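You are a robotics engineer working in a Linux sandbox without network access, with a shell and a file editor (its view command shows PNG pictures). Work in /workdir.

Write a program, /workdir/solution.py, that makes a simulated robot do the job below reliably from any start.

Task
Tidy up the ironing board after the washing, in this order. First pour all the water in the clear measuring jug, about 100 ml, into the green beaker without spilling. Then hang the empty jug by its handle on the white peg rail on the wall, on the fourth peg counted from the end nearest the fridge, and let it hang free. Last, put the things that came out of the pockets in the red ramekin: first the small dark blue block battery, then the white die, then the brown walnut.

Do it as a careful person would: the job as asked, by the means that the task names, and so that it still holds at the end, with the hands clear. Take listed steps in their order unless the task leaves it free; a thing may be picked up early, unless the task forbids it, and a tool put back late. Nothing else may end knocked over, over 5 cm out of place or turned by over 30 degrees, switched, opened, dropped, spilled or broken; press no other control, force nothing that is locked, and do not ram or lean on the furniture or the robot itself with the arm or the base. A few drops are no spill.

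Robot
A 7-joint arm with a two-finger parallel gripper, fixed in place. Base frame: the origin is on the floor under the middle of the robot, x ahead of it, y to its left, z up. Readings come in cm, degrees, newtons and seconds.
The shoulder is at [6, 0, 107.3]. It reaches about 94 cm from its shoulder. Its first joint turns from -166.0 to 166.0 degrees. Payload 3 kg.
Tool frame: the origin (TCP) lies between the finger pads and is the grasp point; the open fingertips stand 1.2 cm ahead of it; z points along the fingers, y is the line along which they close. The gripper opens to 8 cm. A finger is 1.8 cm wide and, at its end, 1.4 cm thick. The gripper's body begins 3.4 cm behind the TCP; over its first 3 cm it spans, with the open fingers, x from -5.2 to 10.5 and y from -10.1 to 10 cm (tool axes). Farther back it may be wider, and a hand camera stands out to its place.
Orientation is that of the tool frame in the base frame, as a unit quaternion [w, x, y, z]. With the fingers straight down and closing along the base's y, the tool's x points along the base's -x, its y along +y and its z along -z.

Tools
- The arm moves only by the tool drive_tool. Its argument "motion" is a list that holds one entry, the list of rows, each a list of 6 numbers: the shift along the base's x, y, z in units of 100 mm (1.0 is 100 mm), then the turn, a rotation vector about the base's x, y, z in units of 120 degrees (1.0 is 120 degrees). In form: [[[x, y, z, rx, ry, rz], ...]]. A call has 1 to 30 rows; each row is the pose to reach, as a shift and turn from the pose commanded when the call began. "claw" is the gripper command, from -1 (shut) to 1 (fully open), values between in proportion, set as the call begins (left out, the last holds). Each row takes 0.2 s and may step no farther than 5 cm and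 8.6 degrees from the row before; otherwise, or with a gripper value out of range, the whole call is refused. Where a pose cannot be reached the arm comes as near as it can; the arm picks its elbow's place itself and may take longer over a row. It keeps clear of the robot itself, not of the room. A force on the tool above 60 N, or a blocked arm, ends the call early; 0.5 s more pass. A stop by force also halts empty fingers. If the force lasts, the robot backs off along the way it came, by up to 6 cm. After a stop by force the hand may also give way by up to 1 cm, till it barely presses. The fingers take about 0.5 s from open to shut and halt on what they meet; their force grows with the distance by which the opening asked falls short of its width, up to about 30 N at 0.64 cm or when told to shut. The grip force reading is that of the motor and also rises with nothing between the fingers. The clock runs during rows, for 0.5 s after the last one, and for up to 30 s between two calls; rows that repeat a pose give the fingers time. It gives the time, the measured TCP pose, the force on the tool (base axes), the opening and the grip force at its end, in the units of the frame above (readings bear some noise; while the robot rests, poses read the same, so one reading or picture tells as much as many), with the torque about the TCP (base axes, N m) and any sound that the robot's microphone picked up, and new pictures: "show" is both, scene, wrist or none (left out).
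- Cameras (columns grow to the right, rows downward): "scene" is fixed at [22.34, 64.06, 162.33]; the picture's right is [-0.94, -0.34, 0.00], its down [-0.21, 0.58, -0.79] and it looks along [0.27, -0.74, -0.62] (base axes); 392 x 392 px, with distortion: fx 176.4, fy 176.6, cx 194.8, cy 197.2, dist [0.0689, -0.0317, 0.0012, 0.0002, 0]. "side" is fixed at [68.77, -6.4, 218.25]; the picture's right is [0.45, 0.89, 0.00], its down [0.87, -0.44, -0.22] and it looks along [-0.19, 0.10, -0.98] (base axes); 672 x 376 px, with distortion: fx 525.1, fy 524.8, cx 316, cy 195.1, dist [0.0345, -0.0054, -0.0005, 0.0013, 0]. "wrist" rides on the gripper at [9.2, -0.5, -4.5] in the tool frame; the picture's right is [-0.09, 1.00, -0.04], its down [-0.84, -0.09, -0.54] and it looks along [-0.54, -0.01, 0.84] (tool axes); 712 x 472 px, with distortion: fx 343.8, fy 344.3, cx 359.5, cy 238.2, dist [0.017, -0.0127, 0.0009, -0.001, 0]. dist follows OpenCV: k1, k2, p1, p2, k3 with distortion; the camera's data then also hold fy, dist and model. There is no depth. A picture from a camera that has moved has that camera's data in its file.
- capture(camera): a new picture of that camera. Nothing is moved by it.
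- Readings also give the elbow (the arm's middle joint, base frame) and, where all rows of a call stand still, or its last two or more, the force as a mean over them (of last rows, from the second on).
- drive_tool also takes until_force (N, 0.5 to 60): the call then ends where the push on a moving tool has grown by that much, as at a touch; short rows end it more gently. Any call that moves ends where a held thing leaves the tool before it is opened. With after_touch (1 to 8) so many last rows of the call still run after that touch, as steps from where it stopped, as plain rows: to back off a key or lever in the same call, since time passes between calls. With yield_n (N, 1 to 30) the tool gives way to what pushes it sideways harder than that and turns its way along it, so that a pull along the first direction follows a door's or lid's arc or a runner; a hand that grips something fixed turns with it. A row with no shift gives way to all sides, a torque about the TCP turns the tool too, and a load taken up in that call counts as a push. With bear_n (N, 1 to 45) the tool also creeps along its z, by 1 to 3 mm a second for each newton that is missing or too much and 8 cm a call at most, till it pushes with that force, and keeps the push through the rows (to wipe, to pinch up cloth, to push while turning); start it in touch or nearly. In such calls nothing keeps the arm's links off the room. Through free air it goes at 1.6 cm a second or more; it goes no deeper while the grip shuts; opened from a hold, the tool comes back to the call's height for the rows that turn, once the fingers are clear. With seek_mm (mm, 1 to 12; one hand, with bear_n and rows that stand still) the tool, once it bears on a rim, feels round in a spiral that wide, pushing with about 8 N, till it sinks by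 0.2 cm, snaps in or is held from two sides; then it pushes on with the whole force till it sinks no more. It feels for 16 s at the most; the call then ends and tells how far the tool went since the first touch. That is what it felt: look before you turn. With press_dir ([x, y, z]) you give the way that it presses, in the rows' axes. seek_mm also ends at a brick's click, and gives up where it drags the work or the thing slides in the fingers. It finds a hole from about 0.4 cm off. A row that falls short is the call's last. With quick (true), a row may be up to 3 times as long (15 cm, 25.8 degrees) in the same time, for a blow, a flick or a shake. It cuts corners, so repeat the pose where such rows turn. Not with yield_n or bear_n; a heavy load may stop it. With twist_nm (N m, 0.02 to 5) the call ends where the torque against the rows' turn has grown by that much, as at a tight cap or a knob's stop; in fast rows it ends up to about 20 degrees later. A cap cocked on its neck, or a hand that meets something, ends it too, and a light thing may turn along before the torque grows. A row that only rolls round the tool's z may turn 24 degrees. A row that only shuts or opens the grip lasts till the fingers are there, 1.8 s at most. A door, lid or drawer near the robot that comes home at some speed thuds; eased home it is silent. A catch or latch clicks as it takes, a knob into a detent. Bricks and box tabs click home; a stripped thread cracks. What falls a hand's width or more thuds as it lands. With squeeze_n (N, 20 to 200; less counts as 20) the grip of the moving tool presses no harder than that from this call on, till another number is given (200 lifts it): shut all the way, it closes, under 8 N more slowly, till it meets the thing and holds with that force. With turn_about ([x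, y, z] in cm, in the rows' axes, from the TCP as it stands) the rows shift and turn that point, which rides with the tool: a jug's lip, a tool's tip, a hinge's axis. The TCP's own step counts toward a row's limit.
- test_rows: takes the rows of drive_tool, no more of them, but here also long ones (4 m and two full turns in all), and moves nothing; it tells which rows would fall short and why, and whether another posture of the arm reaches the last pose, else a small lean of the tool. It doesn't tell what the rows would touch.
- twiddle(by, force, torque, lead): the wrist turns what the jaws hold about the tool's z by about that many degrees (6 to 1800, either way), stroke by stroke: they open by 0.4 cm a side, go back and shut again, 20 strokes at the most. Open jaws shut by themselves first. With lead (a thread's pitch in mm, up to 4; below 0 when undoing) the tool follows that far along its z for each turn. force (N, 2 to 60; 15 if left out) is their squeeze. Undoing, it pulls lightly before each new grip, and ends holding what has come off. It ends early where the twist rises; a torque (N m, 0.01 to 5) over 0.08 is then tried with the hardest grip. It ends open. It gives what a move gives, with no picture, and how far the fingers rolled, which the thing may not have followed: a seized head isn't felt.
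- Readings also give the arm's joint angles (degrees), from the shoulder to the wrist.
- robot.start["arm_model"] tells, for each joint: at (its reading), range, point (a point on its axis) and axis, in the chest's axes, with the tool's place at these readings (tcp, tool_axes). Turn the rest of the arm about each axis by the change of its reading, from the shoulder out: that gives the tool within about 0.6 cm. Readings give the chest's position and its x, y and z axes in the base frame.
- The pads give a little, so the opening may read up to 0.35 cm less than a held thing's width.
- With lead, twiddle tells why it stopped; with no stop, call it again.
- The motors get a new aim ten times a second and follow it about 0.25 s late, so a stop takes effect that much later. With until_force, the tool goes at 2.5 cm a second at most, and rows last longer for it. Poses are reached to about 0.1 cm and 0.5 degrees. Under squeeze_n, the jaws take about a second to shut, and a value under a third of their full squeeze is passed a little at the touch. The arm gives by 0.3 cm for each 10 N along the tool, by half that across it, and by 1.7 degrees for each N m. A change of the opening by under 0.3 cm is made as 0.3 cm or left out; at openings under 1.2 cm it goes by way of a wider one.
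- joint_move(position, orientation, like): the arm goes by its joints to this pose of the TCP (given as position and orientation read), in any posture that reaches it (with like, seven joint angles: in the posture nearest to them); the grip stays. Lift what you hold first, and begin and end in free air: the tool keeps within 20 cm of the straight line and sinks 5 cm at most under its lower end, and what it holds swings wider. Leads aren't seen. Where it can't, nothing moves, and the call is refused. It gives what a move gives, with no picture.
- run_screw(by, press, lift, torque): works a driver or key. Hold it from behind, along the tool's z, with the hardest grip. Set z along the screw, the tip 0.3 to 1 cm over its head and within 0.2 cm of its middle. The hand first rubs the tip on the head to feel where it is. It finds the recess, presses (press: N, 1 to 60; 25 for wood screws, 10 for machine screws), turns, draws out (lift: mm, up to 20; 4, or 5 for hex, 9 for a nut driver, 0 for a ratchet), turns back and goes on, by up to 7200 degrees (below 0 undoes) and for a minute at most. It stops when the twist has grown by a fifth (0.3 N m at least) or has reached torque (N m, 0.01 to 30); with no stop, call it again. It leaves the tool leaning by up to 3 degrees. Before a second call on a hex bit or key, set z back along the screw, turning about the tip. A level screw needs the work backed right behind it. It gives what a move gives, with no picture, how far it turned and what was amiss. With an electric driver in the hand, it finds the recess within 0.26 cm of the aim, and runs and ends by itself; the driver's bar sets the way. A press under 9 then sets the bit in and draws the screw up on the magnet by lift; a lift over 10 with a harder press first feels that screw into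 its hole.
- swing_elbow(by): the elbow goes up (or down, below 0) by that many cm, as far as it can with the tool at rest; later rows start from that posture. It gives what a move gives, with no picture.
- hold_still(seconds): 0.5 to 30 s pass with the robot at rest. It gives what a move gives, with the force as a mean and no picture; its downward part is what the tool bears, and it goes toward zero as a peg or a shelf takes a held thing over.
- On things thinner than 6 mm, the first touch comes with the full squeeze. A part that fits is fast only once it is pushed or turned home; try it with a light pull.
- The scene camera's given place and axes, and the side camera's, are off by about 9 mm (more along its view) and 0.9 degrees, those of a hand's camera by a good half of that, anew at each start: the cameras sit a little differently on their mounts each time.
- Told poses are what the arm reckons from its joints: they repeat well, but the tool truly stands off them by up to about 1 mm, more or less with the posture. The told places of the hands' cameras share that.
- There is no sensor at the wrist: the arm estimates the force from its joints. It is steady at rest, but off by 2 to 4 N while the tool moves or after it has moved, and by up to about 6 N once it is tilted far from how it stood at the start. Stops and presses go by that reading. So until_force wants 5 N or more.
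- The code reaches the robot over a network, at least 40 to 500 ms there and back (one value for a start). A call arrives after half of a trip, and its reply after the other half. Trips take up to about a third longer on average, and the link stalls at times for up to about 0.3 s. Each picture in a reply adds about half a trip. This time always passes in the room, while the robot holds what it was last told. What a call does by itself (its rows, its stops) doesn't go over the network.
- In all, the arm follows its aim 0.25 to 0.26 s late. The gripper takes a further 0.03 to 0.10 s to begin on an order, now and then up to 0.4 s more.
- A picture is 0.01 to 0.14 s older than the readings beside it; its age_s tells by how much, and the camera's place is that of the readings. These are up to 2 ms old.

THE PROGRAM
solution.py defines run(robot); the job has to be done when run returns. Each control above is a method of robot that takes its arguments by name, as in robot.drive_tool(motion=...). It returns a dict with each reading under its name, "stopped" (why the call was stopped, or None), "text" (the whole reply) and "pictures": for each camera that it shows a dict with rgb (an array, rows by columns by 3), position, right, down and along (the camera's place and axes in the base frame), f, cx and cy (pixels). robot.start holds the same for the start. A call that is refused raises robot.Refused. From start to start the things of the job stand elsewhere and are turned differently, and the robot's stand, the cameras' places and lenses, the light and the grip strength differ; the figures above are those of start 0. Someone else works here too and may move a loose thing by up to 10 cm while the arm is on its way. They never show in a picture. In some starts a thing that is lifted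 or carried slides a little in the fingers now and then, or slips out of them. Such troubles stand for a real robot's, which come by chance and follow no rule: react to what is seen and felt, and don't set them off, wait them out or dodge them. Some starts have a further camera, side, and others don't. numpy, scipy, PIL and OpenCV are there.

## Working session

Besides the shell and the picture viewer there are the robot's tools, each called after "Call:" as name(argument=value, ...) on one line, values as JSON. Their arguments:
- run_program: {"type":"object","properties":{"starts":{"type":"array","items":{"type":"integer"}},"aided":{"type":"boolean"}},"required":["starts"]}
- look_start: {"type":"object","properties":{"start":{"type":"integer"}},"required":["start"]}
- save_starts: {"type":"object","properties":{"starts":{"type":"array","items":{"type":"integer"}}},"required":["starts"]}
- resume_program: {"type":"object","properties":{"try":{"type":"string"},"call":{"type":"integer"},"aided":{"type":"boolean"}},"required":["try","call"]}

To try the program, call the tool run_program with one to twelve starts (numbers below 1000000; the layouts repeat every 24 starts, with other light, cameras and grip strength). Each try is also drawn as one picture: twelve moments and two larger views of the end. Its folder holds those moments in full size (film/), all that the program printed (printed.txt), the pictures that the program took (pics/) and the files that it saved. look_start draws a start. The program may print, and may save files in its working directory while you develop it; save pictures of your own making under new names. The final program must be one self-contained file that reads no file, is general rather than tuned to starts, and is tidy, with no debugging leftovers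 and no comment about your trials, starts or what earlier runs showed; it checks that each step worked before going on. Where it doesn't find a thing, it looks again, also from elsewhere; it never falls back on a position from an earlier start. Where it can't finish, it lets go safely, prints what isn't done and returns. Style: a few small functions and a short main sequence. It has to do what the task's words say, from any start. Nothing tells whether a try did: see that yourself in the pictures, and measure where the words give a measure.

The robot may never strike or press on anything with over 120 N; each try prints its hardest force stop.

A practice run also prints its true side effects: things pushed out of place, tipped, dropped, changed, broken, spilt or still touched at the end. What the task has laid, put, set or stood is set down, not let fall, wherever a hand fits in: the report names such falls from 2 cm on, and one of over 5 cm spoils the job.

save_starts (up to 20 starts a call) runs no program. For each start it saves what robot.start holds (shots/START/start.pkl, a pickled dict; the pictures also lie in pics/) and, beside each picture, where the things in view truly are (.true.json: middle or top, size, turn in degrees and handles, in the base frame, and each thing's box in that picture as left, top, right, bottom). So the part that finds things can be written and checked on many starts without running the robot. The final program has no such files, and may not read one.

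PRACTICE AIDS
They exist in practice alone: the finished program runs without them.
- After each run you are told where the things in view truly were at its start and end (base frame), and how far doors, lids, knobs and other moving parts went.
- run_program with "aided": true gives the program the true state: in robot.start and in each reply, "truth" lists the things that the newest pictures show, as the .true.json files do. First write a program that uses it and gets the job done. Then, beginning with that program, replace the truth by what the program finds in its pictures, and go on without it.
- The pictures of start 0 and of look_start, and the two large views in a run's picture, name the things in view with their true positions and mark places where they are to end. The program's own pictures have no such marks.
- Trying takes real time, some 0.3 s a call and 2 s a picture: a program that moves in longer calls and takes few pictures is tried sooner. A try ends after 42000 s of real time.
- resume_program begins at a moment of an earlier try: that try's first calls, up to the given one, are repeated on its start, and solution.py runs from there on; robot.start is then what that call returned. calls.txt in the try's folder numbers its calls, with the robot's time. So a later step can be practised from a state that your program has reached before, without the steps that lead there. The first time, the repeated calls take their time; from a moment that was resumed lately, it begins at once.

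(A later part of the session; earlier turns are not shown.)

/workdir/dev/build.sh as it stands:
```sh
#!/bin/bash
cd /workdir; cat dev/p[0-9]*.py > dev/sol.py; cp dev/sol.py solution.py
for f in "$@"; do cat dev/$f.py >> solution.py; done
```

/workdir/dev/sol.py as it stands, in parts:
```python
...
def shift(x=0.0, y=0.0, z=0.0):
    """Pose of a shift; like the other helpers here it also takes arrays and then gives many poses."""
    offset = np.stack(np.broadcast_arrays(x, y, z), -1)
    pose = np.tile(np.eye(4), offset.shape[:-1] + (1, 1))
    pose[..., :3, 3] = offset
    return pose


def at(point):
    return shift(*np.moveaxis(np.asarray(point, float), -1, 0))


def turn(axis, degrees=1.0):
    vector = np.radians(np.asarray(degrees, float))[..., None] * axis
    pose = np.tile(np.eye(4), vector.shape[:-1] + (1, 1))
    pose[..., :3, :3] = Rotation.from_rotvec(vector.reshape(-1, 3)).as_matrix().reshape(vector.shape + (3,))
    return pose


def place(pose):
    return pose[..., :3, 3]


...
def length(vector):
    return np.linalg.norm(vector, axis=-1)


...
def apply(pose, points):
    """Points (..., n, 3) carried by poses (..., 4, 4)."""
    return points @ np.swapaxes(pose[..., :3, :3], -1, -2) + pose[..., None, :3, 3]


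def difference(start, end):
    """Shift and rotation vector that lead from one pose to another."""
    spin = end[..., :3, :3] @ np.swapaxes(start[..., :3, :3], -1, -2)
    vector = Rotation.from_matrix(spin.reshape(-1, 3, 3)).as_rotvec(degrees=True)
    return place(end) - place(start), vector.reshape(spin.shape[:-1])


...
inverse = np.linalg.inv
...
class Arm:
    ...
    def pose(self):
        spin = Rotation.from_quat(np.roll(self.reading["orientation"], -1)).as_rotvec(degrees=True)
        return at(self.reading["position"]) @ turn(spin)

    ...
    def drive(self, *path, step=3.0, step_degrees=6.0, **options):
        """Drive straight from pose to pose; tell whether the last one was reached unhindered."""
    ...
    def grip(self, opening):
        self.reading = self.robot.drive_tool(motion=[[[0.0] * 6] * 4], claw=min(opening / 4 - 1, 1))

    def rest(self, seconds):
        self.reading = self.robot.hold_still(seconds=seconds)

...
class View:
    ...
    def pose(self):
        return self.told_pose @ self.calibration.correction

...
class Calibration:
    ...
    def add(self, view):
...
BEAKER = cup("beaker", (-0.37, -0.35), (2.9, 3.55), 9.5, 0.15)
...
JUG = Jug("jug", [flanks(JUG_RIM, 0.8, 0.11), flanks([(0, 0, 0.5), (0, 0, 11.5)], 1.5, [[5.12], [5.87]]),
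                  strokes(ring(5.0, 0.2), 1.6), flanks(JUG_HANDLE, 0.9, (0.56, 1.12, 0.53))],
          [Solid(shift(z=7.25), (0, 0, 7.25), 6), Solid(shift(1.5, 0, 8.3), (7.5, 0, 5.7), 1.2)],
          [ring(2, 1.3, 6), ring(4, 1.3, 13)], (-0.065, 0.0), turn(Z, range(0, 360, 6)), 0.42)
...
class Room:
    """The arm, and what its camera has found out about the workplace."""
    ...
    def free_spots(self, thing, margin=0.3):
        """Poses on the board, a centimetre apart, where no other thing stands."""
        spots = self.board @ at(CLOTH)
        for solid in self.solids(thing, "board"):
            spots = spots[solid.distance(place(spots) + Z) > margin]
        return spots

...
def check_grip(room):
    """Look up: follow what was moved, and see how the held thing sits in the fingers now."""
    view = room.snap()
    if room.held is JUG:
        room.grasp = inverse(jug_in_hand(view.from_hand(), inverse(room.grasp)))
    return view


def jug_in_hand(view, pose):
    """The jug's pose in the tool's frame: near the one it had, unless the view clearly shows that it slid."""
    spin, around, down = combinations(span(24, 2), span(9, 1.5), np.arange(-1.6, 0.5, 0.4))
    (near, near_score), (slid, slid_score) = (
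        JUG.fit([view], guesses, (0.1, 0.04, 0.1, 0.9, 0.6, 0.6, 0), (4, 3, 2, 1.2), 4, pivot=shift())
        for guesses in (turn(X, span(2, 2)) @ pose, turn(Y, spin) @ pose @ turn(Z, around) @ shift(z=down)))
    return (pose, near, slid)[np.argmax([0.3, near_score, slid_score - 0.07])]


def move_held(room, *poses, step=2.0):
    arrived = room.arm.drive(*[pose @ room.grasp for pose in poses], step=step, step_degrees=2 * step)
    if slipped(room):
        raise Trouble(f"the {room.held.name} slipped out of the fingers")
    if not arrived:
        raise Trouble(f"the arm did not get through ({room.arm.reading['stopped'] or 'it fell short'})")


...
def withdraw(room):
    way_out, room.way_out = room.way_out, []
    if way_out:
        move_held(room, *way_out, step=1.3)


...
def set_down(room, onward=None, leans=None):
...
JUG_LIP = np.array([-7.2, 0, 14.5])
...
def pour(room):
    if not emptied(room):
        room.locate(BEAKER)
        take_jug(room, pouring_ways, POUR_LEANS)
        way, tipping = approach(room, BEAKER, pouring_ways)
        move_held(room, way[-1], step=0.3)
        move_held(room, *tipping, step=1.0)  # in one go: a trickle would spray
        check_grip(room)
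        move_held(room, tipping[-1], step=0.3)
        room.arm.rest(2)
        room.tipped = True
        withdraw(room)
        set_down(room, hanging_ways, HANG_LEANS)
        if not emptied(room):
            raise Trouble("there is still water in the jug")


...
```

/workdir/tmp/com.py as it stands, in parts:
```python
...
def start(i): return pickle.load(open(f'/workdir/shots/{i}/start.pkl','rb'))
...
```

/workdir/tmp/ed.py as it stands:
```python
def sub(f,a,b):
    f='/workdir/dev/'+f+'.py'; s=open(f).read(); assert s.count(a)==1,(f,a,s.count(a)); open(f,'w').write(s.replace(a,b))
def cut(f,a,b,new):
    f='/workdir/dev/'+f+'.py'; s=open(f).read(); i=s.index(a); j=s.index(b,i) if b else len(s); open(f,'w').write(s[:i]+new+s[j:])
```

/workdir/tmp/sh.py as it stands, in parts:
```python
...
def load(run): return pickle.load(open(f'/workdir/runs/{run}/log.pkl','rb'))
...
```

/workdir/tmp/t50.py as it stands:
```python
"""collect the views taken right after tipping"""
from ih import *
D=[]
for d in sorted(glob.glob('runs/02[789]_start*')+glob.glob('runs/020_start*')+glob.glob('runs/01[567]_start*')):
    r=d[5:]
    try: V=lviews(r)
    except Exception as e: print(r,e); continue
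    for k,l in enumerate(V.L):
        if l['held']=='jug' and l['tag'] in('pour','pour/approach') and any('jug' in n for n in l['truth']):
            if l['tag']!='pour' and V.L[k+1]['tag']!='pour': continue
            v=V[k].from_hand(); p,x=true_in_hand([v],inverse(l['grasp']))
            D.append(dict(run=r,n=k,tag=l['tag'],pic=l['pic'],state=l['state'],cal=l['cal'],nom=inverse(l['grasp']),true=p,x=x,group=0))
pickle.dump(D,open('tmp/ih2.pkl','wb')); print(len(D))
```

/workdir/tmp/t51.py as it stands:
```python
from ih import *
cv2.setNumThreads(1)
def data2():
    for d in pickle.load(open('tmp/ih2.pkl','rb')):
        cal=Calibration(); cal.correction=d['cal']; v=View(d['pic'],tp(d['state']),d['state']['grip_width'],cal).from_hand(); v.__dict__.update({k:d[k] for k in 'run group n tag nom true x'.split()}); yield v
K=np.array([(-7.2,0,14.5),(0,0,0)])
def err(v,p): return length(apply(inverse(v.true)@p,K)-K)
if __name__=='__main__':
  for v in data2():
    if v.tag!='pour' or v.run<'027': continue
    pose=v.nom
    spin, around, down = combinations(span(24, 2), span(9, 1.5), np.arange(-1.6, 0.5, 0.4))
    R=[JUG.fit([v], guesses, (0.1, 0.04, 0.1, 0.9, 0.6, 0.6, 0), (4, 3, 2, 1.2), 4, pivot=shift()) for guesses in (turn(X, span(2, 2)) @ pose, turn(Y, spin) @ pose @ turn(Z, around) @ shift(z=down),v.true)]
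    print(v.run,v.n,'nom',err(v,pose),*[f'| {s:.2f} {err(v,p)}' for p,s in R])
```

```bash
cd /workdir; sed -i 's/; yield v/; v.tints=np.zeros(v.grey.shape+(2,),np.float32); yield v/' tmp/t51.py && python3 tmp/t51.py; cat dev/x2.py tmp/variant.py; cat tmp/wet.py; sed -n 50,68p runs/029_start147/calls.txt | cut -c1-150
```

```text
027_start26 20 nom [0.33 0.18] | 0.48 [0.28 0.22] | 0.48 [0.3  0.28] | 0.47 [0.25 0.11]
027_start48 27 nom [0.16 0.14] | 0.60 [0.14 0.1 ] | 0.58 [0.35 0.11] | 0.60 [0.15 0.1 ]
027_start54 20 nom [0.22 0.1 ] | 0.42 [0.26 0.13] | 0.44 [0.38 0.45] | 0.42 [0.23 0.13]
027_start62 27 nom [0.15 0.06] | 0.53 [0.36 0.2 ] | 0.53 [0.4  0.23] | 0.52 [0.26 0.22]
027_start73 20 nom [0.28 0.12] | 0.49 [0.23 0.1 ] | 0.49 [0.23 0.1 ] | 0.48 [0.11 0.08]
027_start84 20 nom [0.25 0.22] | 0.54 [0.16 0.25] | 0.54 [0.35 0.32] | 0.54 [0.07 0.21]
028_start100 21 nom [0.18 0.28] | 0.55 [0.26 0.27] | 0.59 [0.64 0.43] | 0.55 [0.13 0.13]
028_start103 21 nom [0.52 1.05] | 0.36 [0.82 1.1 ] | 0.35 [0.26 0.38] | 0.36 [0.23 0.37]
028_start105 21 nom [0.17 0.14] | 0.50 [0.29 0.15] | 0.50 [0.3  0.14] | 0.49 [0.06 0.15]
028_start113 21 nom [0.1  0.09] | 0.54 [0.2  0.06] | 0.54 [0.19 0.05] | 0.53 [0.12 0.06]
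028_start119 21 nom [0.34 0.34] | 0.55 [0.36 0.3 ] | 0.57 [0.57 0.3 ] | 0.55 [0.03 0.23]
028_start132 21 nom [0.61 0.59] | 0.55 [0.38 0.44] | 0.56 [0.34 0.38] | 0.56 [0.32 0.32]
029_start119 21 nom [0.15 0.11] | 0.55 [0.17 0.06] | 0.57 [0.13 0.1 ] | 0.56 [0.09 0.01]
029_start147 21 nom [2.31 4.43] | 0.25 [1.9  4.47] | 0.38 [0.43 1.46] | 0.39 [0.61 0.57]
029_start154 21 nom [0.18 0.34] | 0.56 [0.16 0.38] | 0.56 [0.3  0.32] | 0.53 [0.19 0.32]
029_start159 21 nom [0.12 0.08] | 0.51 [0.43 0.22] | 0.51 [0.42 0.21] | 0.50 [0.29 0.15]
029_start160 21 nom [0.18 0.08] | 0.48 [0.24 0.11] | 0.48 [0.3 0.1] | 0.47 [0.16 0.11]
029_start163 21 nom [0.23 0.41] | 0.55 [0.14 0.32] | 0.55 [0.18 0.33] | 0.50 [0.14 0.32]

# pouring experiments (resume just before tipping)
import pickle
def run(robot):
    exec(open('/workdir/tmp/variant.py').read(),globals())
    L=pickle.load(open(f'/workdir/runs/{RUN}/log.pkl','rb')); k=[i for i,l in enumerate(L) if l['tag']=='pour'][0]; l=L[k]; TH={t.name:t for t in THINGS}
    class P:
        start={**robot.start,'pictures':robot.capture(camera='wrist')['pictures']}
        def __getattr__(s,k): return getattr(robot,k)
    room=Room(P()); room.board,room.rail,room.grasp,room.held,room.held_width=l['board'],l['rail'],l['grasp'],JUG,.48
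    room.calibration.correction=l['cal']; room.calibration.features=[0]*16; room.poses={TH[k]:p for k,p in l['poses'].items()}
    room.fixtures=dict(board=[Solid(room.board@shift(12,0,-3),(62,19,3))],wall=rail_solids(room.rail))
    F=at(place(room.poses[BEAKER]))@turn(Z,bearing(room.carried[:3,2])); mouth=F@shift(z=9.5)@turn(Z,180)
    pose=lambda tilt,back,above: mouth@shift(back,0,above)@turn(Y,-tilt)@at(-JUG_LIP)
    t=room.arm.reading['t']; variant(room,pose); t=room.arm.reading['t']-t
    move_held(room,pose(55,.6,3),pose(30,-3,14)); home=room.poses[JUG]
    way,(p,)=carry(room,'home',[(shift(z=z)@home)[None] for z in (13,2)],[home[None]],np.zeros(1)); move_held(room,way[-1]); lower(room,shift(z=-1.2)@p,4); let_go(room,3,room.arm.pose@HOVER@inverse(room.grasp))
    vs=[room.look(place(F@shift(6)),42,bearing(F[:3,0])+s,18) for s in (90,-90)]
    g=span(24,.1); x,y=np.meshgrid(g+4,-g); Q=np.stack([x,y,0*x],-1); on=inset(apply(inverse(room.board)@F,Q))>0
    S=[np.where(on,sample(v.log,v.project(F,Q.reshape(-1,3)).reshape(Q.shape[:2]+(2,))).mean(2),np.nan) for v in vs]
    m=np.nan_to_num(np.fmax(*[s-np.nanmedian(s) for s in S]),nan=-1); cv2.imwrite('wet.png',(170+m*330).clip(0,255).astype(np.uint8)); print(round(t),'s')
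    open('variant.py','w').write(open('/workdir/tmp/variant.py').read())
RUN='020_start32'
def variant(room,pose):
    move_held(room,pose(68,1,1.1),pose(90,1,.2),pose(102,1,.2),step=2.0); room.arm.rest(2)
from pv import *
import glob,warnings; warnings.simplefilter('ignore')
ims=[]
for r in [d[5:-8] for a in sys.argv[1:] for d in sorted(glob.glob(f'runs/{a}*/log.pkl'))]:
    V=lviews(r); k=[i for i,l in enumerate(V.L) if l['tag']=='pour'][0]; l=V.L[k]; b=place(l['poses']['beaker']); J=V[k].tool@inverse(l['grasp'])
    F=at(b)@turn(Z,bearing(J[:3,2])); g=span(22,.17); x,y=np.meshgrid(g,-g); P=np.stack([x,y,0*x],-1); S=[]
    on=inset(apply(inverse(l['board'])@F,P))>0
    for i in range(k+1,len(V)):
        v=V[i]; im=sample(v.log,v.project(F,P.reshape(-1,3)).reshape(P.shape[:2]+(2,))).mean(2); im[~on]=np.nan
        if np.isfinite(im).mean()>.1: S.append(im-np.nanmedian(im))
        V.L[i].pop('v')
    m=np.nan_to_num(np.nanmedian(S,0),nan=-1); ims.append(label(np.repeat((170+m*330).clip(0,255).astype(np.uint8)[...,None],3,2).copy(),r[1:].replace('start','')))
save(ims,6)
50 100.2 s capture
51 108.7 s drive_tool
52 110.9 s drive_tool
53 111.9 s drive_tool
54 112.0 s capture
55 115.8 s drive_tool
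56 115.9 s capture
57 119.3 s drive_tool
58 119.4 s capture
59 122.0 s drive_tool
60 127.8 s drive_tool
61 127.9 s capture
62 130.1 s drive_tool
63 132.7 s hold_still
64 139.3 s drive_tool
65 140.7 s drive_tool
66 163.0 s drive_tool
67 163.1 s capture
68 166.2 s drive_tool
```

```bash
cd /workdir && cat > tmp/e.py <<'E'
from ed import *
sub('p6_hands',"""    return (pose, near, slid)[np.argmax([0.3, near_score, slid_score - 0.07])]
""","""    if max(near_score, slid_score) < 0.3:
        return pose
    return slid if slid_score > near_score + 0.07 else near
""")
E
(cd tmp && python3 e.py); cat > tmp/variant.py <<'E'
RUN='029_start147'
def variant(room,pose):
    b=1.9
    move_held(room,pose(68,b,1.3),pose(90,b,.4),pose(102,b,.4),step=1.0); g=room.grasp; check_grip(room); print(*[x.round(1) for x in difference(np.eye(4),inverse(room.grasp)@g)]); move_held(room,pose(102,b,.4),step=.3); room.arm.rest(2)
E
dev/build.sh x2
```

```text
(no output)
```

Call:
resume_program(try="029_start147", call=59)

```text
start 147: the program ran to its end; ended at 164 s after 17 calls; force stops 0; side effects: none; picture: runs/030_start147/film.png
truly, at the start (base frame, cm): measuring jug middle [40.5, 36.9, 94.7], turned 81.0 degrees; picnic beaker middle [11.3, 29.7, 92.2], turned 59.0 degrees; nine volt battery middle [64.8, 29.7, 88.8], turned 155.0 degrees; ramekin middle [55.2, 46.1, 89.6], turned 66.0 degrees; die middle [45.0, 24.2, 88.3], turned -163.0 degrees; walnut middle [77.7, 21.1, 89.0], turned -52.0 degrees
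truly, at the end (base frame, cm): measuring jug middle [41.3, 31.3, 94.7], turned 101.0 degrees; picnic beaker middle [11.5, 29.7, 92.2], turned 61.0 degrees; nine volt battery middle [64.8, 29.7, 88.8], turned 155.0 degrees; ramekin middle [55.2, 46.1, 89.6], turned 66.0 degrees; die middle [45.0, 24.2, 88.3], turned -163.0 degrees; walnut middle [77.7, 21.1, 89.0], turned -52.0 degrees
[-1.6 -0.1  1.5] [ 3.6  6.  -7.7]
15 s
```

```bash
cd /workdir && python3 tmp/wet.py 029_start147 && python3 -c "
import cv2,numpy as np,glob
a=cv2.resize(cv2.imread('tmp/o.png')[:,:260],(481,481)); b=cv2.imread('runs/030_start147/wet.png'); c=cv2.imread(sorted(glob.glob('runs/030_start147/pics/*wrist.png'))[1]); print(sorted(glob.glob('runs/030_start147/pics/*png')))
cv2.imwrite('tmp/o.png',np.hstack([a,b,cv2.resize(c,(725,481))]))"
```

```text
['runs/030_start147/pics/077_wrist.png', 'runs/030_start147/pics/079_wrist.png', 'runs/030_start147/pics/095_wrist.png', 'runs/030_start147/pics/097_wrist.png']
```

View /workdir/tmp/o.png

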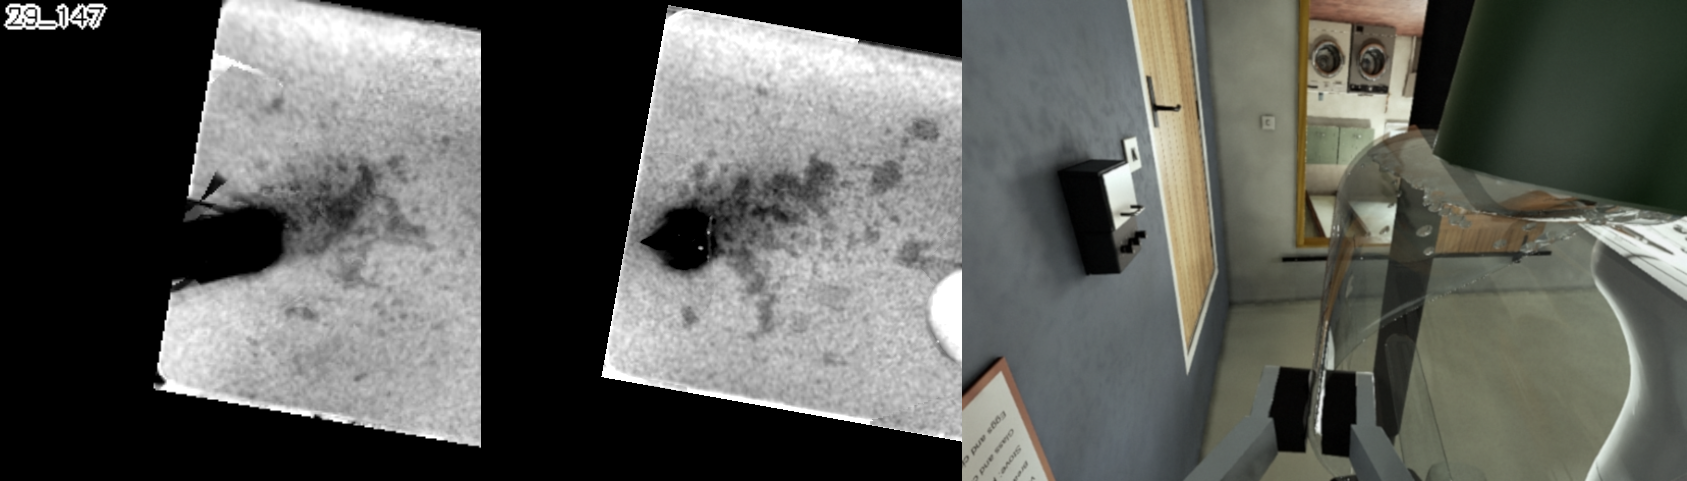

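```bash
cd /workdir && cat > tmp/t52.py <<'E'
from ih import *
D=pickle.load(open('tmp/ih2.pkl','rb'))
for a,b in zip(D,D[1:]):
    if a['run']==b['run'] and b['tag']=='pour':
        o,s=difference(a['true'],b['true'])
        print(a['run'],a['state']['grasp_force'],a['state']['grip_width'],b['state']['grip_width'],'M',round(length(np.array(a['state']['moment'])),2),'turn',s.round(0),'lip',length(apply(a['true'],JUG_LIP[None])-apply(b['true'],JUG_LIP[None])).round(1))
E
python3 tmp/t52.py
```

```text
015_start0 30.0 0.49 0.49 M 0.12 turn [-1.  0. -0.] lip [0.1]
015_start1 52.0 0.51 0.51 M 0.37 turn [-0.  1. -0.] lip [0.1]
015_start10 56.1 0.47 0.47 M 0.23 turn [-1. -0. -0.] lip [0.1]
015_start4 31.3 0.48 0.48 M 0.3 turn [-1.  0. -0.] lip [0.1]
015_start6 55.0 0.5 0.49 M 0.25 turn [ 0. -1.  0.] lip [0.2]
016_start13 40.6 0.47 0.46 M 0.37 turn [-1.  0. -0.] lip [0.1]
016_start14 29.6 0.5 0.48 M 0.2 turn [-0.  1. -0.] lip [0.2]
016_start15 50.0 0.49 0.49 M 0.13 turn [ 1.  0. -0.] lip [0.1]
016_start16 28.2 0.49 0.49 M 0.52 turn [1. 1. 0.] lip [0.2]
016_start17 27.2 0.5 0.5 M 0.28 turn [-0. -0. -0.] lip [0.1]
016_start7 62.5 0.47 0.44 M 0.27 turn [0. 0. 0.] lip [0.1]
017_start18 51.0 0.5 0.5 M 0.54 turn [-0.  0. -0.] lip [0.1]
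017_start19 49.2 0.5 0.5 M 0.15 turn [ 0. -0. -0.] lip [0.]
017_start20 65.1 0.48 0.48 M 0.59 turn [-0.  0. -0.] lip [0.1]
017_start21 19.6 0.52 0.49 M 0.23 turn [ 1. -0. -0.] lip [0.1]
017_start22 41.5 0.5 0.5 M 0.04 turn [1. 0. 0.] lip [0.1]
017_start22 41.1 0.5 0.5 M 0.32 turn [-0. -0. -0.] lip [0.1]
017_start23 51.4 0.48 0.48 M 0.6 turn [-1.  0. -1.] lip [0.1]
020_start26 52.6 0.48 0.48 M 0.74 turn [ 1. -0. -0.] lip [0.1]
020_start29 54.7 0.49 0.45 M 0.38 turn [-1. -0. -1.] lip [0.1]
020_start32 65.6 0.48 0.44 M 0.15 turn [0. 0. 1.] lip [0.]
020_start46 39.4 0.49 0.49 M 0.22 turn [-0. -0. -1.] lip [0.1]
020_start51 60.2 0.47 0.47 M 0.45 turn [-1. -1. -0.] lip [0.2]
020_start59 25.3 0.49 0.49 M 0.17 turn [1. 0. 0.] lip [0.1]
027_start26 52.4 0.51 0.51 M 0.67 turn [ 1. -1.  0.] lip [0.2]
027_start48 32.3 0.49 0.49 M 0.27 turn [1. 0. 0.] lip [0.1]
027_start54 57.4 0.49 0.49 M 0.4 turn [-0. -0.  0.] lip [0.1]
027_start62 35.9 0.51 0.51 M 0.18 turn [-1. -0.  0.] lip [0.1]
027_start73 31.5 0.5 0.5 M 0.26 turn [ 0. -1. -0.] lip [0.1]
027_start84 26.1 0.49 0.49 M 0.46 turn [ 1. -0. -0.] lip [0.1]
028_start100 58.3 0.47 0.47 M 0.33 turn [-0.  0.  0.] lip [0.]
028_start103 63.3 0.45 0.45 M 0.14 turn [ 1.  4. -1.] lip [0.5]
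028_start105 49.3 0.47 0.47 M 0.47 turn [1. 1. 1.] lip [0.1]
028_start113 20.1 0.51 0.51 M 0.4 turn [ 0.  0. -0.] lip [0.1]
028_start119 25.0 0.47 0.47 M 0.22 turn [-1.  0. -0.] lip [0.1]
028_start132 42.0 0.5 0.48 M 0.16 turn [-1.  0. -0.] lip [0.1]
029_start119 25.1 0.5 0.47 M 0.21 turn [1. 0. 0.] lip [0.1]
029_start147 25.5 0.48 0.44 M 0.44 turn [-0. 18.  1.] lip [2.2]
029_start154 24.1 0.49 0.49 M 0.13 turn [-1.  0. -1.] lip [0.1]
029_start159 54.0 0.48 0.48 M 0.15 turn [-0.  0. -0.] lip [0.]
029_start160 32.6 0.5 0.48 M 0.4 turn [-0.  0.  0.] lip [0.1]
029_start163 22.9 0.51 0.49 M 0.16 turn [-1. -0. -0.] lip [0.1]
```

```bash
cd /workdir && cat > tmp/e.py <<'E'
from ed import *
cut('p7_job',"""        check_grip(room)
        move_held(room, tipping[-1], step=0.3)""","        set_down(room, hanging_ways","""        for _ in range(2):
            room.arm.rest(1)
            check_grip(room)
            move_held(room, tipping[-1], step=0.3)
        room.tipped, room.way_out = True, [shift(z=3) @ tipping[-1], shift(z=3) @ way[-1], way[0]]
        withdraw(room)
""")
E
(cd tmp && python3 e.py)
cat > dev/inj.py <<'E'

# ---- fault injection (development only): beliefs are made wrong, as if the thing had been moved
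_run2=run
def run(robot):
    G=globals(); rnd=np.random.default_rng(int(abs(robot.start['position'][0])*100)); n=dict(j=0,b=0,blind=0)
    def off(room,t,lo,hi,m):
        s=room.free_spots(t,m); d=length(place(s)-place(room.poses[t])); s=s[(d>lo)&(d<hi)]
        return at(place(s[rnd.integers(len(s))])-place(room.poses[t]))
    loc=Room.locate
    def _loc(s,t):
        fresh=t not in s.close_views; p=loc(s,t)
        if t is JUG and traceback.extract_stack()[-2].name=='take' and n['j']==s.tipped:
            n['j']+=1; o=off(s,t,*[(1.5,4),(4,10)][rnd.integers(2)],7); p=s.poses[t]=o@p@turn(Z,rnd.uniform(-20,20)); print('inject jug',place(o).round(1))
        return p
    Room.locate=_loc; ap=approach
    def _ap(room,v,w):
        if v is BEAKER and not n['b']:
            n['b']=1; n['blind']=int(rnd.integers(3)); o=off(room,v,*((1.5,2.5) if n['blind'] else (3,10)),4); room.poses[v]=o@room.poses[v]; print('inject beaker',place(o).round(1),n['blind'])
        return ap(room,v,w)
    G['approach']=_ap; st=Room.still_there; nc=Room.notice_changes
    def _st(s,t,p,v):
        if n['blind']: n['blind']-=1; return True
        return st(s,t,p,v)
    Room.still_there=_st; Room.notice_changes=lambda s,v: None if n['blind'] else nc(s,v)
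    G['POCKET_THINGS']=[]
    _run2(robot)
E
dev/build.sh wrap inj
```

```text
(no output)
```

Call:
run_program(starts=[41,44,45,49,52,58], aided=true)

```text
start 41: the program ran to its end; ended at 291 s after 133 calls; force stops 0; side effects: none; picture: runs/031_start41/film.png
truly, at the start (base frame, cm): measuring jug middle [45.1, 39.0, 94.9], turned 44.0 degrees; picnic beaker middle [13.0, 57.5, 92.5], turned 145.0 degrees; nine volt battery middle [60.4, 36.7, 89.0], turned 128.0 degrees; ramekin middle [56.0, 61.6, 89.8], turned 162.0 degrees; die middle [64.5, 65.0, 88.7], turned -116.0 degrees; walnut middle [75.4, 42.5, 89.2], turned 104.0 degrees
truly, at the end (base frame, cm): measuring jug middle [39.9, 66.6, 135.1], turned 17.0 degrees; picnic beaker middle [13.0, 57.5, 92.5], turned 145.0 degrees; nine volt battery middle [60.4, 36.7, 89.0], turned 128.0 degrees; ramekin middle [56.0, 61.6, 89.8], turned 162.0 degrees; die middle [64.5, 65.0, 88.7], turned -116.0 degrees; walnut middle [75.4, 42.5, 89.2], turned 104.0 degrees
inject jug [-0.5 -1.9  0. ]
inject beaker [7.3 0.5 0. ] 0
inject jug [1.1 2.1 0. ]
All done.

start 44: the program ran to its end; ended at 291 s after 139 calls; force stops 0; side effects: none; picture: runs/031_start44/film.png
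truly, at the start (base frame, cm): measuring jug middle [51.9, 31.8, 95.0], turned -150.0 degrees; picnic beaker middle [25.3, 44.8, 92.5], turned 126.0 degrees; nine volt battery middle [43.9, 18.0, 89.1], turned 121.0 degrees; ramekin middle [56.6, 8.5, 89.9], turned -78.0 degrees; die middle [79.1, 17.8, 88.6], turned 95.0 degrees; walnut middle [66.1, 16.3, 89.3], turned 171.0 degrees
truly, at the end (base frame, cm): measuring jug middle [73.6, 30.5, 135.2], turned -29.0 degrees; picnic beaker middle [26.9, 44.1, 92.5], turned 130.0 degrees; nine volt battery middle [43.9, 18.0, 89.1], turned 121.0 degrees; ramekin middle [56.6, 8.5, 89.9], turned -78.0 degrees; die middle [79.1, 17.8, 88.6], turned 95.0 degrees; walnut middle [66.1, 16.3, 89.3], turned 171.0 degrees
inject jug [-0.1  3.6  0. ]
inject beaker [ 1.5 -1.8  0. ] 1
inject jug [-2.7  7.1  0. ]
All done.

start 45: the program ran to its end; ended at 308 s after 134 calls; force stops 0; side effects: none; picture: runs/031_start45/film.png
truly, at the start (base frame, cm): measuring jug middle [41.2, 30.7, 94.7], turned -13.0 degrees; picnic beaker middle [13.2, 52.8, 92.2], turned -36.0 degrees; nine volt battery middle [60.8, 25.0, 88.7], turned -58.0 degrees; ramekin middle [57.8, 39.3, 89.6], turned 49.0 degrees; die middle [50.6, 47.7, 88.4], turned 134.0 degrees; walnut middle [66.1, 21.4, 88.9], turned -52.0 degrees
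truly, at the end (base frame, cm): measuring jug middle [44.6, 60.3, 134.8], turned 12.0 degrees; picnic beaker middle [13.2, 52.8, 92.2], turned -36.0 degrees; nine volt battery middle [60.8, 25.0, 88.7], turned -58.0 degrees; ramekin middle [57.8, 39.3, 89.6], turned 49.0 degrees; die middle [50.6, 47.7, 88.4], turned 134.0 degrees; walnut middle [66.1, 21.4, 88.9], turned -52.0 degrees
inject jug [-3.4  5.1  0. ]
inject beaker [-4.  -3.5  0. ] 0
inject jug [-8.8  3.5  0. ]
All done.

start 49: the program ran to its end; ended at 378 s after 168 calls; force stops 0; side effects: none; picture: runs/031_start49/film.png
truly, at the start (base frame, cm): measuring jug middle [29.9, 37.3, 94.2], turned 104.0 degrees; picnic beaker middle [27.0, 59.9, 91.7], turned -92.0 degrees; nine volt battery middle [75.8, 32.7, 88.2], turned 72.0 degrees; ramekin middle [64.4, 38.0, 89.1], turned -49.0 degrees; die middle [58.7, 55.2, 87.9], turned 146.0 degrees; walnut middle [74.0, 45.0, 88.4], turned -41.0 degrees
truly, at the end (base frame, cm): measuring jug middle [34.8, 63.0, 134.2], turned 29.0 degrees; picnic beaker middle [27.0, 59.9, 91.7], turned -92.0 degrees; nine volt battery middle [75.8, 32.7, 88.2], turned 72.0 degrees; ramekin middle [64.4, 38.0, 89.1], turned -49.0 degrees; die middle [58.7, 55.2, 87.9], turned 146.0 degrees; walnut middle [74.0, 45.0, 88.4], turned -41.0 degrees
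inject jug [-0.5 -3.1  0. ]
inject beaker [-1.4  0.7  0. ] 2
Trouble: the beaker is not where it was seen.
inject jug [5.  0.3 0. ]
All done.

start 52: the program ran to its end; ended at 327 s after 143 calls; force stops 0; side effects: none; picture: runs/031_start52/film.png
truly, at the start (base frame, cm): measuring jug middle [39.4, 57.5, 95.1], turned -62.0 degrees; picnic beaker middle [29.7, 33.5, 92.6], turned -38.0 degrees; nine volt battery middle [58.0, 38.2, 89.1], turned -39.0 degrees; ramekin middle [58.2, 30.8, 90.0], turned 22.0 degrees; die middle [55.7, 57.6, 88.7], turned -35.0 degrees; walnut middle [68.0, 30.4, 89.3], turned 78.0 degrees
truly, at the end (base frame, cm): measuring jug middle [35.0, 64.6, 135.2], turned 17.0 degrees; picnic beaker middle [29.7, 33.4, 92.6], turned -37.0 degrees; nine volt battery middle [58.0, 38.2, 89.1], turned -39.0 degrees; ramekin middle [58.2, 30.8, 90.0], turned 22.0 degrees; die middle [55.7, 57.6, 88.7], turned -35.0 degrees; walnut middle [68.0, 30.4, 89.3], turned 78.0 degrees
inject jug [ 0.2 -2.6  0. ]
inject beaker [2.2 0.7 0. ] 2
inject jug [-4.1 -4.   0. ]
All done.

start 58: the program ran to its end; ended at 350 s after 136 calls; force stops 0; side effects: none; picture: runs/031_start58/film.png
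truly, at the start (base frame, cm): measuring jug middle [51.5, 34.7, 94.3], turned 33.0 degrees; picnic beaker middle [19.2, 58.0, 91.9], turned -114.0 degrees; nine volt battery middle [47.7, 14.8, 88.4], turned 53.0 degrees; ramekin middle [65.0, 25.8, 89.2], turned 75.0 degrees; die middle [61.2, 50.0, 88.0], turned -129.0 degrees; walnut middle [79.9, 26.9, 88.6], turned 77.0 degrees
truly, at the end (base frame, cm): measuring jug middle [77.4, 33.0, 134.4], turned -32.0 degrees; picnic beaker middle [19.2, 58.0, 91.9], turned -114.0 degrees; nine volt battery middle [47.7, 14.8, 88.4], turned 53.0 degrees; ramekin middle [65.0, 25.8, 89.2], turned 75.0 degrees; die middle [61.2, 50.0, 88.0], turned -129.0 degrees; walnut middle [79.9, 26.9, 88.6], turned 77.0 degrees
truly, parts that move: right code dial turns from 0 (shut) to 250 (open) degrees: 0 at the start, 0 to 0 on the way, 0 at the end
inject jug [-1.2 -2.5  0. ]
inject beaker [ 5.2 -2.9  0. ] 0
inject jug [-1.2 -2.   0. ]
All done.
```

```bash
cd /workdir; for s in 44 49 52; do echo == $s; awk '/inject beaker/{p=1} /way set the jug/{c++} p&&c<2' runs/031_start$s/log.txt | grep -E "beaker|PRINT|grip pour " | head -24 | cut -c1-130; done; python3 tmp/wet.py 031
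```

```text
== 44
 117.2 PRINT inject beaker [ 1.5 -1.8  0. ] 1
 117.2 way the beaker 2.7
 125.8 v22 still beaker True shown 1.00 sees 0.07
 129.3 v23 x1 beaker [26.8  44.   87.63] -44 s 0.28 c 0.48 err [-0.1  -0.1  -0.12]
 129.3 FOLLOWED beaker [26.8  44.   87.63]
 129.3 v23 still beaker False shown 0.38 sees 0.27
 133.7 way the beaker 2.5
 136.6 v24 x1 beaker [26.83 43.9  87.63] -33 s 0.63 c 0.61 err [-0.07 -0.2  -0.12]
 136.6 v24 still beaker True shown 0.95 sees 0.59
 140.6 v25 x1 beaker [26.52 43.97 87.63] -46 s 0.28 c 0.31 err [-0.38 -0.13 -0.12]
 140.6 v25 still beaker True shown 0.38 sees 0.28
 144.2 v26 still beaker True shown 0.18 sees 0.20
 154.5 v27 grip pour [ 0.  -0.  -0.2] [-0.2  0.9  1.2] err [-0.04  0.18  0.05 -0.1   0.74  0.13]
 158.9 v28 grip pour [-0.   0.1  0. ] [ 0.6 -0.3 -0.4] err [-0.03  0.06  0.07 -0.11  0.61  0.17]
 213.2 PRINT inject jug [-2.7  7.1  0. ]
 290.6 PRINT All done.
== 49
 120.4 PRINT inject beaker [-1.4  0.7  0. ] 2
 120.4 way the beaker 3.6
 130.9 v22 still beaker True shown 1.00 sees 0.11
 134.6 v23 still beaker True shown 0.62 sees 0.13
 138.0 v24 x1 beaker [26.68 60.04 86.98] 8 s 0.24 c 0.20 err [-0.32  0.14  0.03]
 138.0 v24 still beaker False shown 0.46 sees 0.07
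 144.1 PRINT Trouble: the beaker is not where it was seen.
 177.7 v28 x2 beaker [27.02 60.   86.98] 3 s 0.60 c 0.62 err [0.02 0.1  0.03]
 207.3 way the beaker 2.7
 215.8 v34 x1 beaker [26.95 59.96 86.98] 7 s 0.64 c 0.61 err [-0.05  0.06  0.03]
 215.8 v34 still beaker True shown 1.00 sees 0.63
 220.2 v35 x1 beaker [26.98 59.96 86.98] 24 s 0.30 c 0.48 err [-0.02  0.06  0.03]
 220.2 v35 still beaker True shown 0.59 sees 0.26
 223.8 v36 x1 beaker [26.79 60.05 86.98] -5 s 0.26 c 0.39 err [-0.21  0.15  0.03]
 223.8 v36 still beaker True shown 0.41 sees 0.23
 234.6 v37 grip pour [-0.1 -0.   0. ] [-0.4 -0.3  0.7] err [-0.01 -0.01  0.1  -0.03 -0.06  0.08]
 239.2 v38 grip pour [-0.  0.  0.] [-0.1  0.1  0.2] err [-0.02  0.04  0.1   0.06 -0.09  0.08]
== 52
 128.9 PRINT inject beaker [2.2 0.7 0. ] 2
 128.9 way the beaker 2.8
 145.4 v22 still beaker True shown 1.00 sees 0.08
 149.1 v23 still beaker True shown 0.54 sees 0.05
 153.5 v24 x1 beaker [29.09 33.55 87.7 ] 13 s 0.32 c 0.44 err [-0.61  0.15 -0.15]
 153.5 FOLLOWED beaker [29.09 33.55 87.7 ]
 153.5 v24 still beaker False shown 0.38 sees 0.32
 159.3 way the beaker 2.4
 163.0 v25 x1 beaker [29.42 33.47 87.7 ] -11 s 0.66 c 0.66 err [-0.28  0.07 -0.15]
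 163.0 v25 still beaker True shown 1.00 sees 0.63
 167.4 v26 x1 beaker [29.43 33.47 87.7 ] -13 s 0.35 c 0.47 err [-0.27  0.07 -0.15]
 167.4 v26 still beaker True shown 0.54 sees 0.32
 171.3 v27 x1 beaker [28.87 33.53 87.7 ] -10 s 0.25 c 0.26 err [-0.83  0.13 -0.15]
 171.3 v27 still beaker True shown 0.28 sees 0.25
 182.3 v28 grip pour [-0.   0.  -0.1] [-0.2 14.4  0.3] err [-0.04 -0.04  0.16 -0.01  0.23  0.15]
 191.4 v29 grip pour [ 0.1 -0.  -0.2] [ 0.1 -0.1 -0.2] err [ 0.07 -0.01 -0.06  0.06  0.13 -0.06]
 247.1 PRINT inject jug [-4.1 -4.   0. ]
 326.7 PRINT All done.
```

View /workdir/tmp/o.png

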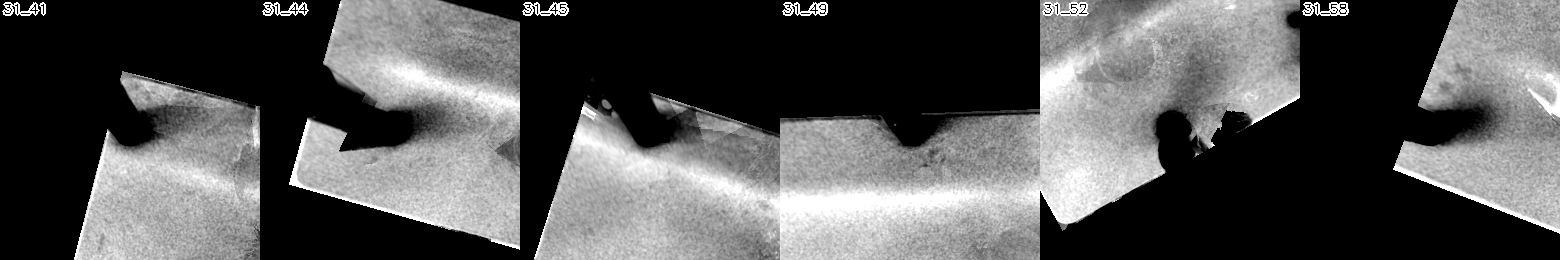

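```bash
cd /workdir && cat > dev/inj2.py <<'E'

# ---- fault injection (development only): each thing is lost once after the lift
_run2=run
def run(robot):
    G=globals(); done=set(); pu=pick_up
    def _pu(room,t,w):
        pu(room,t,w)
        if (t,room.tipped) not in done:
            done.add((t,room.tipped))
            if t is not JUG: room.arm.drive(shift(z=2)@room.arm.pose)
            room.arm.grip(w+1.5); room.arm.drive(shift(z=2)@room.arm.pose); room.arm.grip(0)
    G['pick_up']=_pu
    _run2(robot)
E
dev/build.sh wrap inj2
```

```text
(no output)
```

Call:
run_program(starts=[42,47,53,57], aided=true)

```text
start 42: the program ran to its end; ended at 740 s after 402 calls; force stops 0; side effects: none; picture: runs/032_start42/film.png
truly, at the start (base frame, cm): measuring jug middle [46.4, 36.4, 94.2], turned -166.0 degrees; picnic beaker middle [33.7, 60.4, 91.7], turned -58.0 degrees; nine volt battery middle [53.9, 59.1, 88.2], turned 98.0 degrees; ramekin middle [70.0, 41.5, 89.1], turned 109.0 degrees; die middle [67.5, 33.4, 87.8], turned 162.0 degrees; walnut middle [79.5, 28.9, 88.4], turned 88.0 degrees
truly, at the end (base frame, cm): measuring jug middle [34.8, 64.6, 134.2], turned 32.0 degrees; picnic beaker middle [33.7, 60.4, 91.7], turned -58.0 degrees; nine volt battery middle [69.9, 43.3, 88.8], turned 17.0 degrees; ramekin middle [70.3, 41.8, 89.1], turned 110.0 degrees; die middle [72.4, 42.1, 88.4], turned -154.0 degrees; walnut middle [70.5, 40.8, 89.3], turned 90.0 degrees; dosing ball middle [77.3, 53.0, 89.7], turned -88.0 degrees; ironing board middle [56.5, 46.3, 42.9], turned 2.0 degrees
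Trouble: the jug slipped out of the fingers.
Trouble: the jug slipped out of the fingers.
Trouble: the battery slipped out of the fingers.
Trouble: the walnut slipped out of the fingers.
All done.

start 47: the program ran to its end; ended at 830 s after 418 calls; force stops 0; side effects: none; picture: runs/032_start47/film.png
truly, at the start (base frame, cm): measuring jug middle [54.5, 44.3, 95.2], turned 6.0 degrees; picnic beaker middle [32.9, 50.2, 92.7], turned 119.0 degrees; nine volt battery middle [52.5, 34.0, 89.3], turned -79.0 degrees; ramekin middle [84.3, 30.6, 90.1], turned 80.0 degrees; die middle [52.9, 58.1, 88.8], turned -44.0 degrees; walnut middle [70.9, 38.7, 89.5], turned 32.0 degrees
truly, at the end (base frame, cm): measuring jug middle [43.6, 64.1, 135.4], turned 14.0 degrees; picnic beaker middle [32.9, 50.2, 92.7], turned 119.0 degrees; nine volt battery middle [85.9, 30.7, 89.9], turned -109.0 degrees; ramekin middle [84.7, 31.2, 90.1], turned 76.0 degrees; die middle [84.8, 33.6, 89.4], turned -171.0 degrees; walnut middle [83.3, 31.0, 89.9], turned -45.0 degrees; dosing ball middle [85.7, 49.5, 90.7], turned -93.0 degrees; ironing board middle [64.4, 44.6, 43.9], turned -3.0 degrees
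Trouble: the jug slipped out of the fingers.
Trouble: the jug slipped out of the fingers.
Trouble: the battery slipped out of the fingers.
Trouble: the die slipped out of the fingers.
Trouble: the walnut slipped out of the fingers.
All done.

start 53: the program ran to its end; ended at 744 s after 406 calls; force stops 0; side effects: none; picture: runs/032_start53/film.png
truly, at the start (base frame, cm): measuring jug middle [64.9, 39.8, 95.5], turned 88.0 degrees; picnic beaker middle [34.7, 60.2, 93.0], turned 166.0 degrees; nine volt battery middle [53.1, 12.2, 89.6], turned 84.0 degrees; ramekin middle [65.3, 8.0, 90.4], turned 33.0 degrees; die middle [49.2, 21.4, 89.2], turned 0.0 degrees; walnut middle [77.5, 24.3, 89.8], turned -65.0 degrees
truly, at the end (base frame, cm): measuring jug middle [58.5, 57.1, 135.7], turned 116.0 degrees; picnic beaker middle [34.7, 60.2, 93.0], turned 166.0 degrees; nine volt battery middle [64.5, 9.7, 90.2], turned 21.0 degrees; ramekin middle [65.0, 8.6, 90.4], turned 33.0 degrees; die middle [63.5, 7.4, 89.8], turned 20.0 degrees; walnut middle [66.7, 8.0, 90.6], turned 36.0 degrees; dosing ball middle [80.8, 14.8, 91.0], turned -137.0 degrees; ironing board middle [62.1, 26.2, 44.2], turned -47.0 degrees
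Trouble: the jug slipped out of the fingers.
Trouble: the jug slipped out of the fingers.
Trouble: the battery slipped out of the fingers.
Trouble: the die slipped out of the fingers.
Trouble: the walnut slipped out of the fingers.
All done.

start 57: the program ran to its end; ended at 684 s after 348 calls; force stops 0; side effects: none; picture: runs/032_start57/film.png
truly, at the start (base frame, cm): measuring jug middle [39.0, 48.6, 96.1], turned 180.0 degrees; picnic beaker middle [17.0, 37.4, 93.6], turned -99.0 degrees; nine volt battery middle [58.7, 54.0, 90.2], turned -91.0 degrees; ramekin middle [68.2, 59.2, 91.0], turned 46.0 degrees; die middle [78.8, 40.1, 89.7], turned -60.0 degrees; walnut middle [66.3, 39.6, 90.4], turned -174.0 degrees
truly, at the end (base frame, cm): measuring jug middle [40.0, 62.2, 136.2], turned 16.0 degrees; picnic beaker middle [17.0, 37.4, 93.6], turned -99.0 degrees; nine volt battery middle [68.5, 55.1, 90.8], turned 159.0 degrees; ramekin middle [68.1, 54.1, 91.0], turned 47.0 degrees; die middle [78.8, 40.1, 89.7], turned -61.0 degrees; walnut middle [67.6, 52.7, 91.1], turned 98.0 degrees; dosing ball middle [81.7, 49.2, 91.6], turned -91.0 degrees; ironing board middle [60.6, 43.4, 44.8], turned -1.0 degrees
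Trouble: the jug slipped out of the fingers.
Trouble: the jug slipped out of the fingers.
Trouble: the battery slipped out of the fingers.
Trouble: the die slipped out of the fingers.
Trouble: the walnut slipped out of the fingers.
All done.
```

```bash
cd /workdir; awk '/die slipped/{p=1} p' runs/032_start57/log.txt | grep -E " x[0-9] " | cut -c1-130; echo; grep -E "die|PRINT" runs/032_start42/log.txt | cut -c1-140 | head -20; grep -n "claw" runs/032_start42/log.txt | cut -c1-150 | tail -8
```

```text
 570.6 v82 x3 ramekin [68.14 54.18 88.89] 11 s 0.58 c 0.49 err [ 0.04  0.08 -0.01]
 570.6 v82 x1 battery [68.59 55.1  89.49] 158 s 0.50 c 0.83 err [ 0.09 -0.   -0.01]
 570.6 v82 x1 die [65.42 54.85 89.49] 28 s 0.33 c 0.71 err [-13.38  14.75   0.67]
 570.6 v82 x1 battery [68.59 55.1  89.49] 158 s 0.50 c 0.83 err [ 0.09 -0.   -0.01]
 570.6 v82 x1 die [65.42 54.85 89.49] 28 s 0.33 c 0.71 err [-13.38  14.75   0.67]
 578.7 v84 x2 walnut [66.28 39.66 88.89] -8 s 0.48 c 0.95 err [-0.02  0.06 -0.01]
 583.0 v85 x1 walnut [66.36 39.68 88.89] -9 s 0.44 c 0.93 err [ 0.06  0.08 -0.01]
 622.3 v89 x3 ramekin [68.17 54.14 88.89] 10 s 0.57 c 0.48 err [ 0.07  0.04 -0.01]
 622.3 v89 x1 battery [68.54 55.12 89.49] 158 s 0.50 c 0.80 err [ 0.04  0.02 -0.01]
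 622.3 v89 x1 die [70.17 52.29 89.49] -2 s 0.28 c 0.62 err [-8.63 12.19  0.67]
 622.3 v89 x1 walnut [68.78 52.28 89.49] 79 s 0.07 c 0.03 err [ 2.48 12.68  0.59]
 629.8 v91 x2 walnut [66.33 39.53 88.89] -12 s 0.42 c 0.83 err [ 0.03 -0.07 -0.01]
 634.1 v92 x1 walnut [66.3  39.63 88.89] 160 s 0.45 c 0.95 err [-0.    0.03 -0.01]
 658.4 v94 x1 ramekin [68.09 54.2  88.89] -15 s 0.58 c 0.52 err [-0.01  0.1  -0.01]
 660.4 v95 x1 ramekin [68.12 54.2  88.89] -16 s 0.38 c 0.44 err [ 0.02  0.1  -0.01]
 683.9 v98 x3 ramekin [68.16 54.15 88.89] 10 s 0.58 c 0.52 err [ 0.06  0.05 -0.01]
 683.9 v98 x1 battery [68.56 55.11 89.49] 159 s 0.52 c 0.91 err [ 0.06  0.01 -0.01]
 683.9 v98 x1 die [70.24 52.66 89.49] -14 s 0.32 c 0.60 err [-8.56 12.56  0.67]
 683.9 v98 x1 walnut [68.   52.61 89.49] 91 s 0.49 c 0.62 err [ 0.4  -0.09 -0.11]

  21.7 v6 x4 die [67.62 33.59 86.76] -11 s 0.37 c 0.89 err [ 0.12  0.19 -0.16]
 107.1 PRINT Trouble: the jug slipped out of the fingers.
 169.6 v29 x4 die [67.55 33.48 86.93] 69 s 0.37 c 0.88 err [0.05 0.08 0.01]
 327.5 PRINT Trouble: the jug slipped out of the fingers.
 367.2 v56 x4 die [67.55 33.49 86.89] 72 s 0.34 c 0.91 err [ 0.05  0.09 -0.03]
 484.1 PRINT Trouble: the battery slipped out of the fingers.
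 523.0 v84 x4 die [67.58 33.49 86.94] 82 s 0.39 c 0.91 err [0.08 0.09 0.02]
 588.5 v95 x2 die [67.61 33.52 86.94] 72 s 0.38 c 0.97 err [0.11 0.12 0.02]
 592.7 travel the die 3.2 [ 28.  33.   0.  88.  -0.  59. -43.] off 1.0
 594.2 v96 x1 die [67.4  33.36 86.94] 72 s 0.41 c 0.97 err [-0.1  -0.04  0.02]
 594.2 v96 still die True shown 1.00 sees 0.41
 629.0 RELEASE die 2.4
 641.1 v102 x1 die [72.29 41.95 87.54] 114 s 0.63 c 0.83 err [ 0.09 -0.05  0.02]
 641.1 v102 x1 die [72.29 41.95 87.54] 114 s 0.63 c 0.83 err [ 0.09 -0.05  0.02]
 674.4 PRINT Trouble: the walnut slipped out of the fingers.
 688.6 v109 x1 die [72.31 42.07 87.54] 20 s 0.63 c 0.82 err [0.11 0.07 0.02]
 739.8 v120 x1 die [72.41 42.03 87.54] 28 s 0.51 c 0.86 err [ 0.01 -0.07  0.02]
 739.8 PRINT All done.
96: 464.2    #237 stow/take/pick_up drive_tool {'claw': -1.0} F [-1.3, -0.7, 2.4] M [0.3, -0.21, 0.1] w 1.65 
98: 471.0    #243 stow/take drive_tool {'claw': -1.0} F [-0.8, 1.3, -0.4] M [0.02, -0.04, 0.01] w 0.0 
116: 545.9    #285 stow/take/pick_up drive_tool {'claw': -1.0} F [-1.7, 0.7, 0.9] M [0.05, -0.15, 0.19] w 1.65 
135: 598.0    #316 stow/take/pick_up drive_tool {'claw': -1.0} F [-1.4, -2.4, 2.3] M [0.35, -0.12, 0.15] w 1.6 
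137: 604.7    #322 stow/take drive_tool {'claw': -1.0} F [-2.4, -0.2, -0.4] M [0.26, -0.17, 0.0] w 1.6 
157: 656.4    #350 stow/take/pick_up drive_tool {'claw': -1.0} F [-2.2, 0.2, 0.8] M [0.16, -0.23, 0.12] w 3.27 
159: 663.1    #356 stow/take drive_tool {'claw': -1.0} F [-2.0, 0.3, 0.1] M [0.19, -0.14, 0.09] w 0.0 
172: 708.1    #382 stow/take/pick_up drive_tool {'claw': -1.0} F [-1.6, 0.8, 0.3] M [-0.04, -0.28, 0.09] w 3.35 
```

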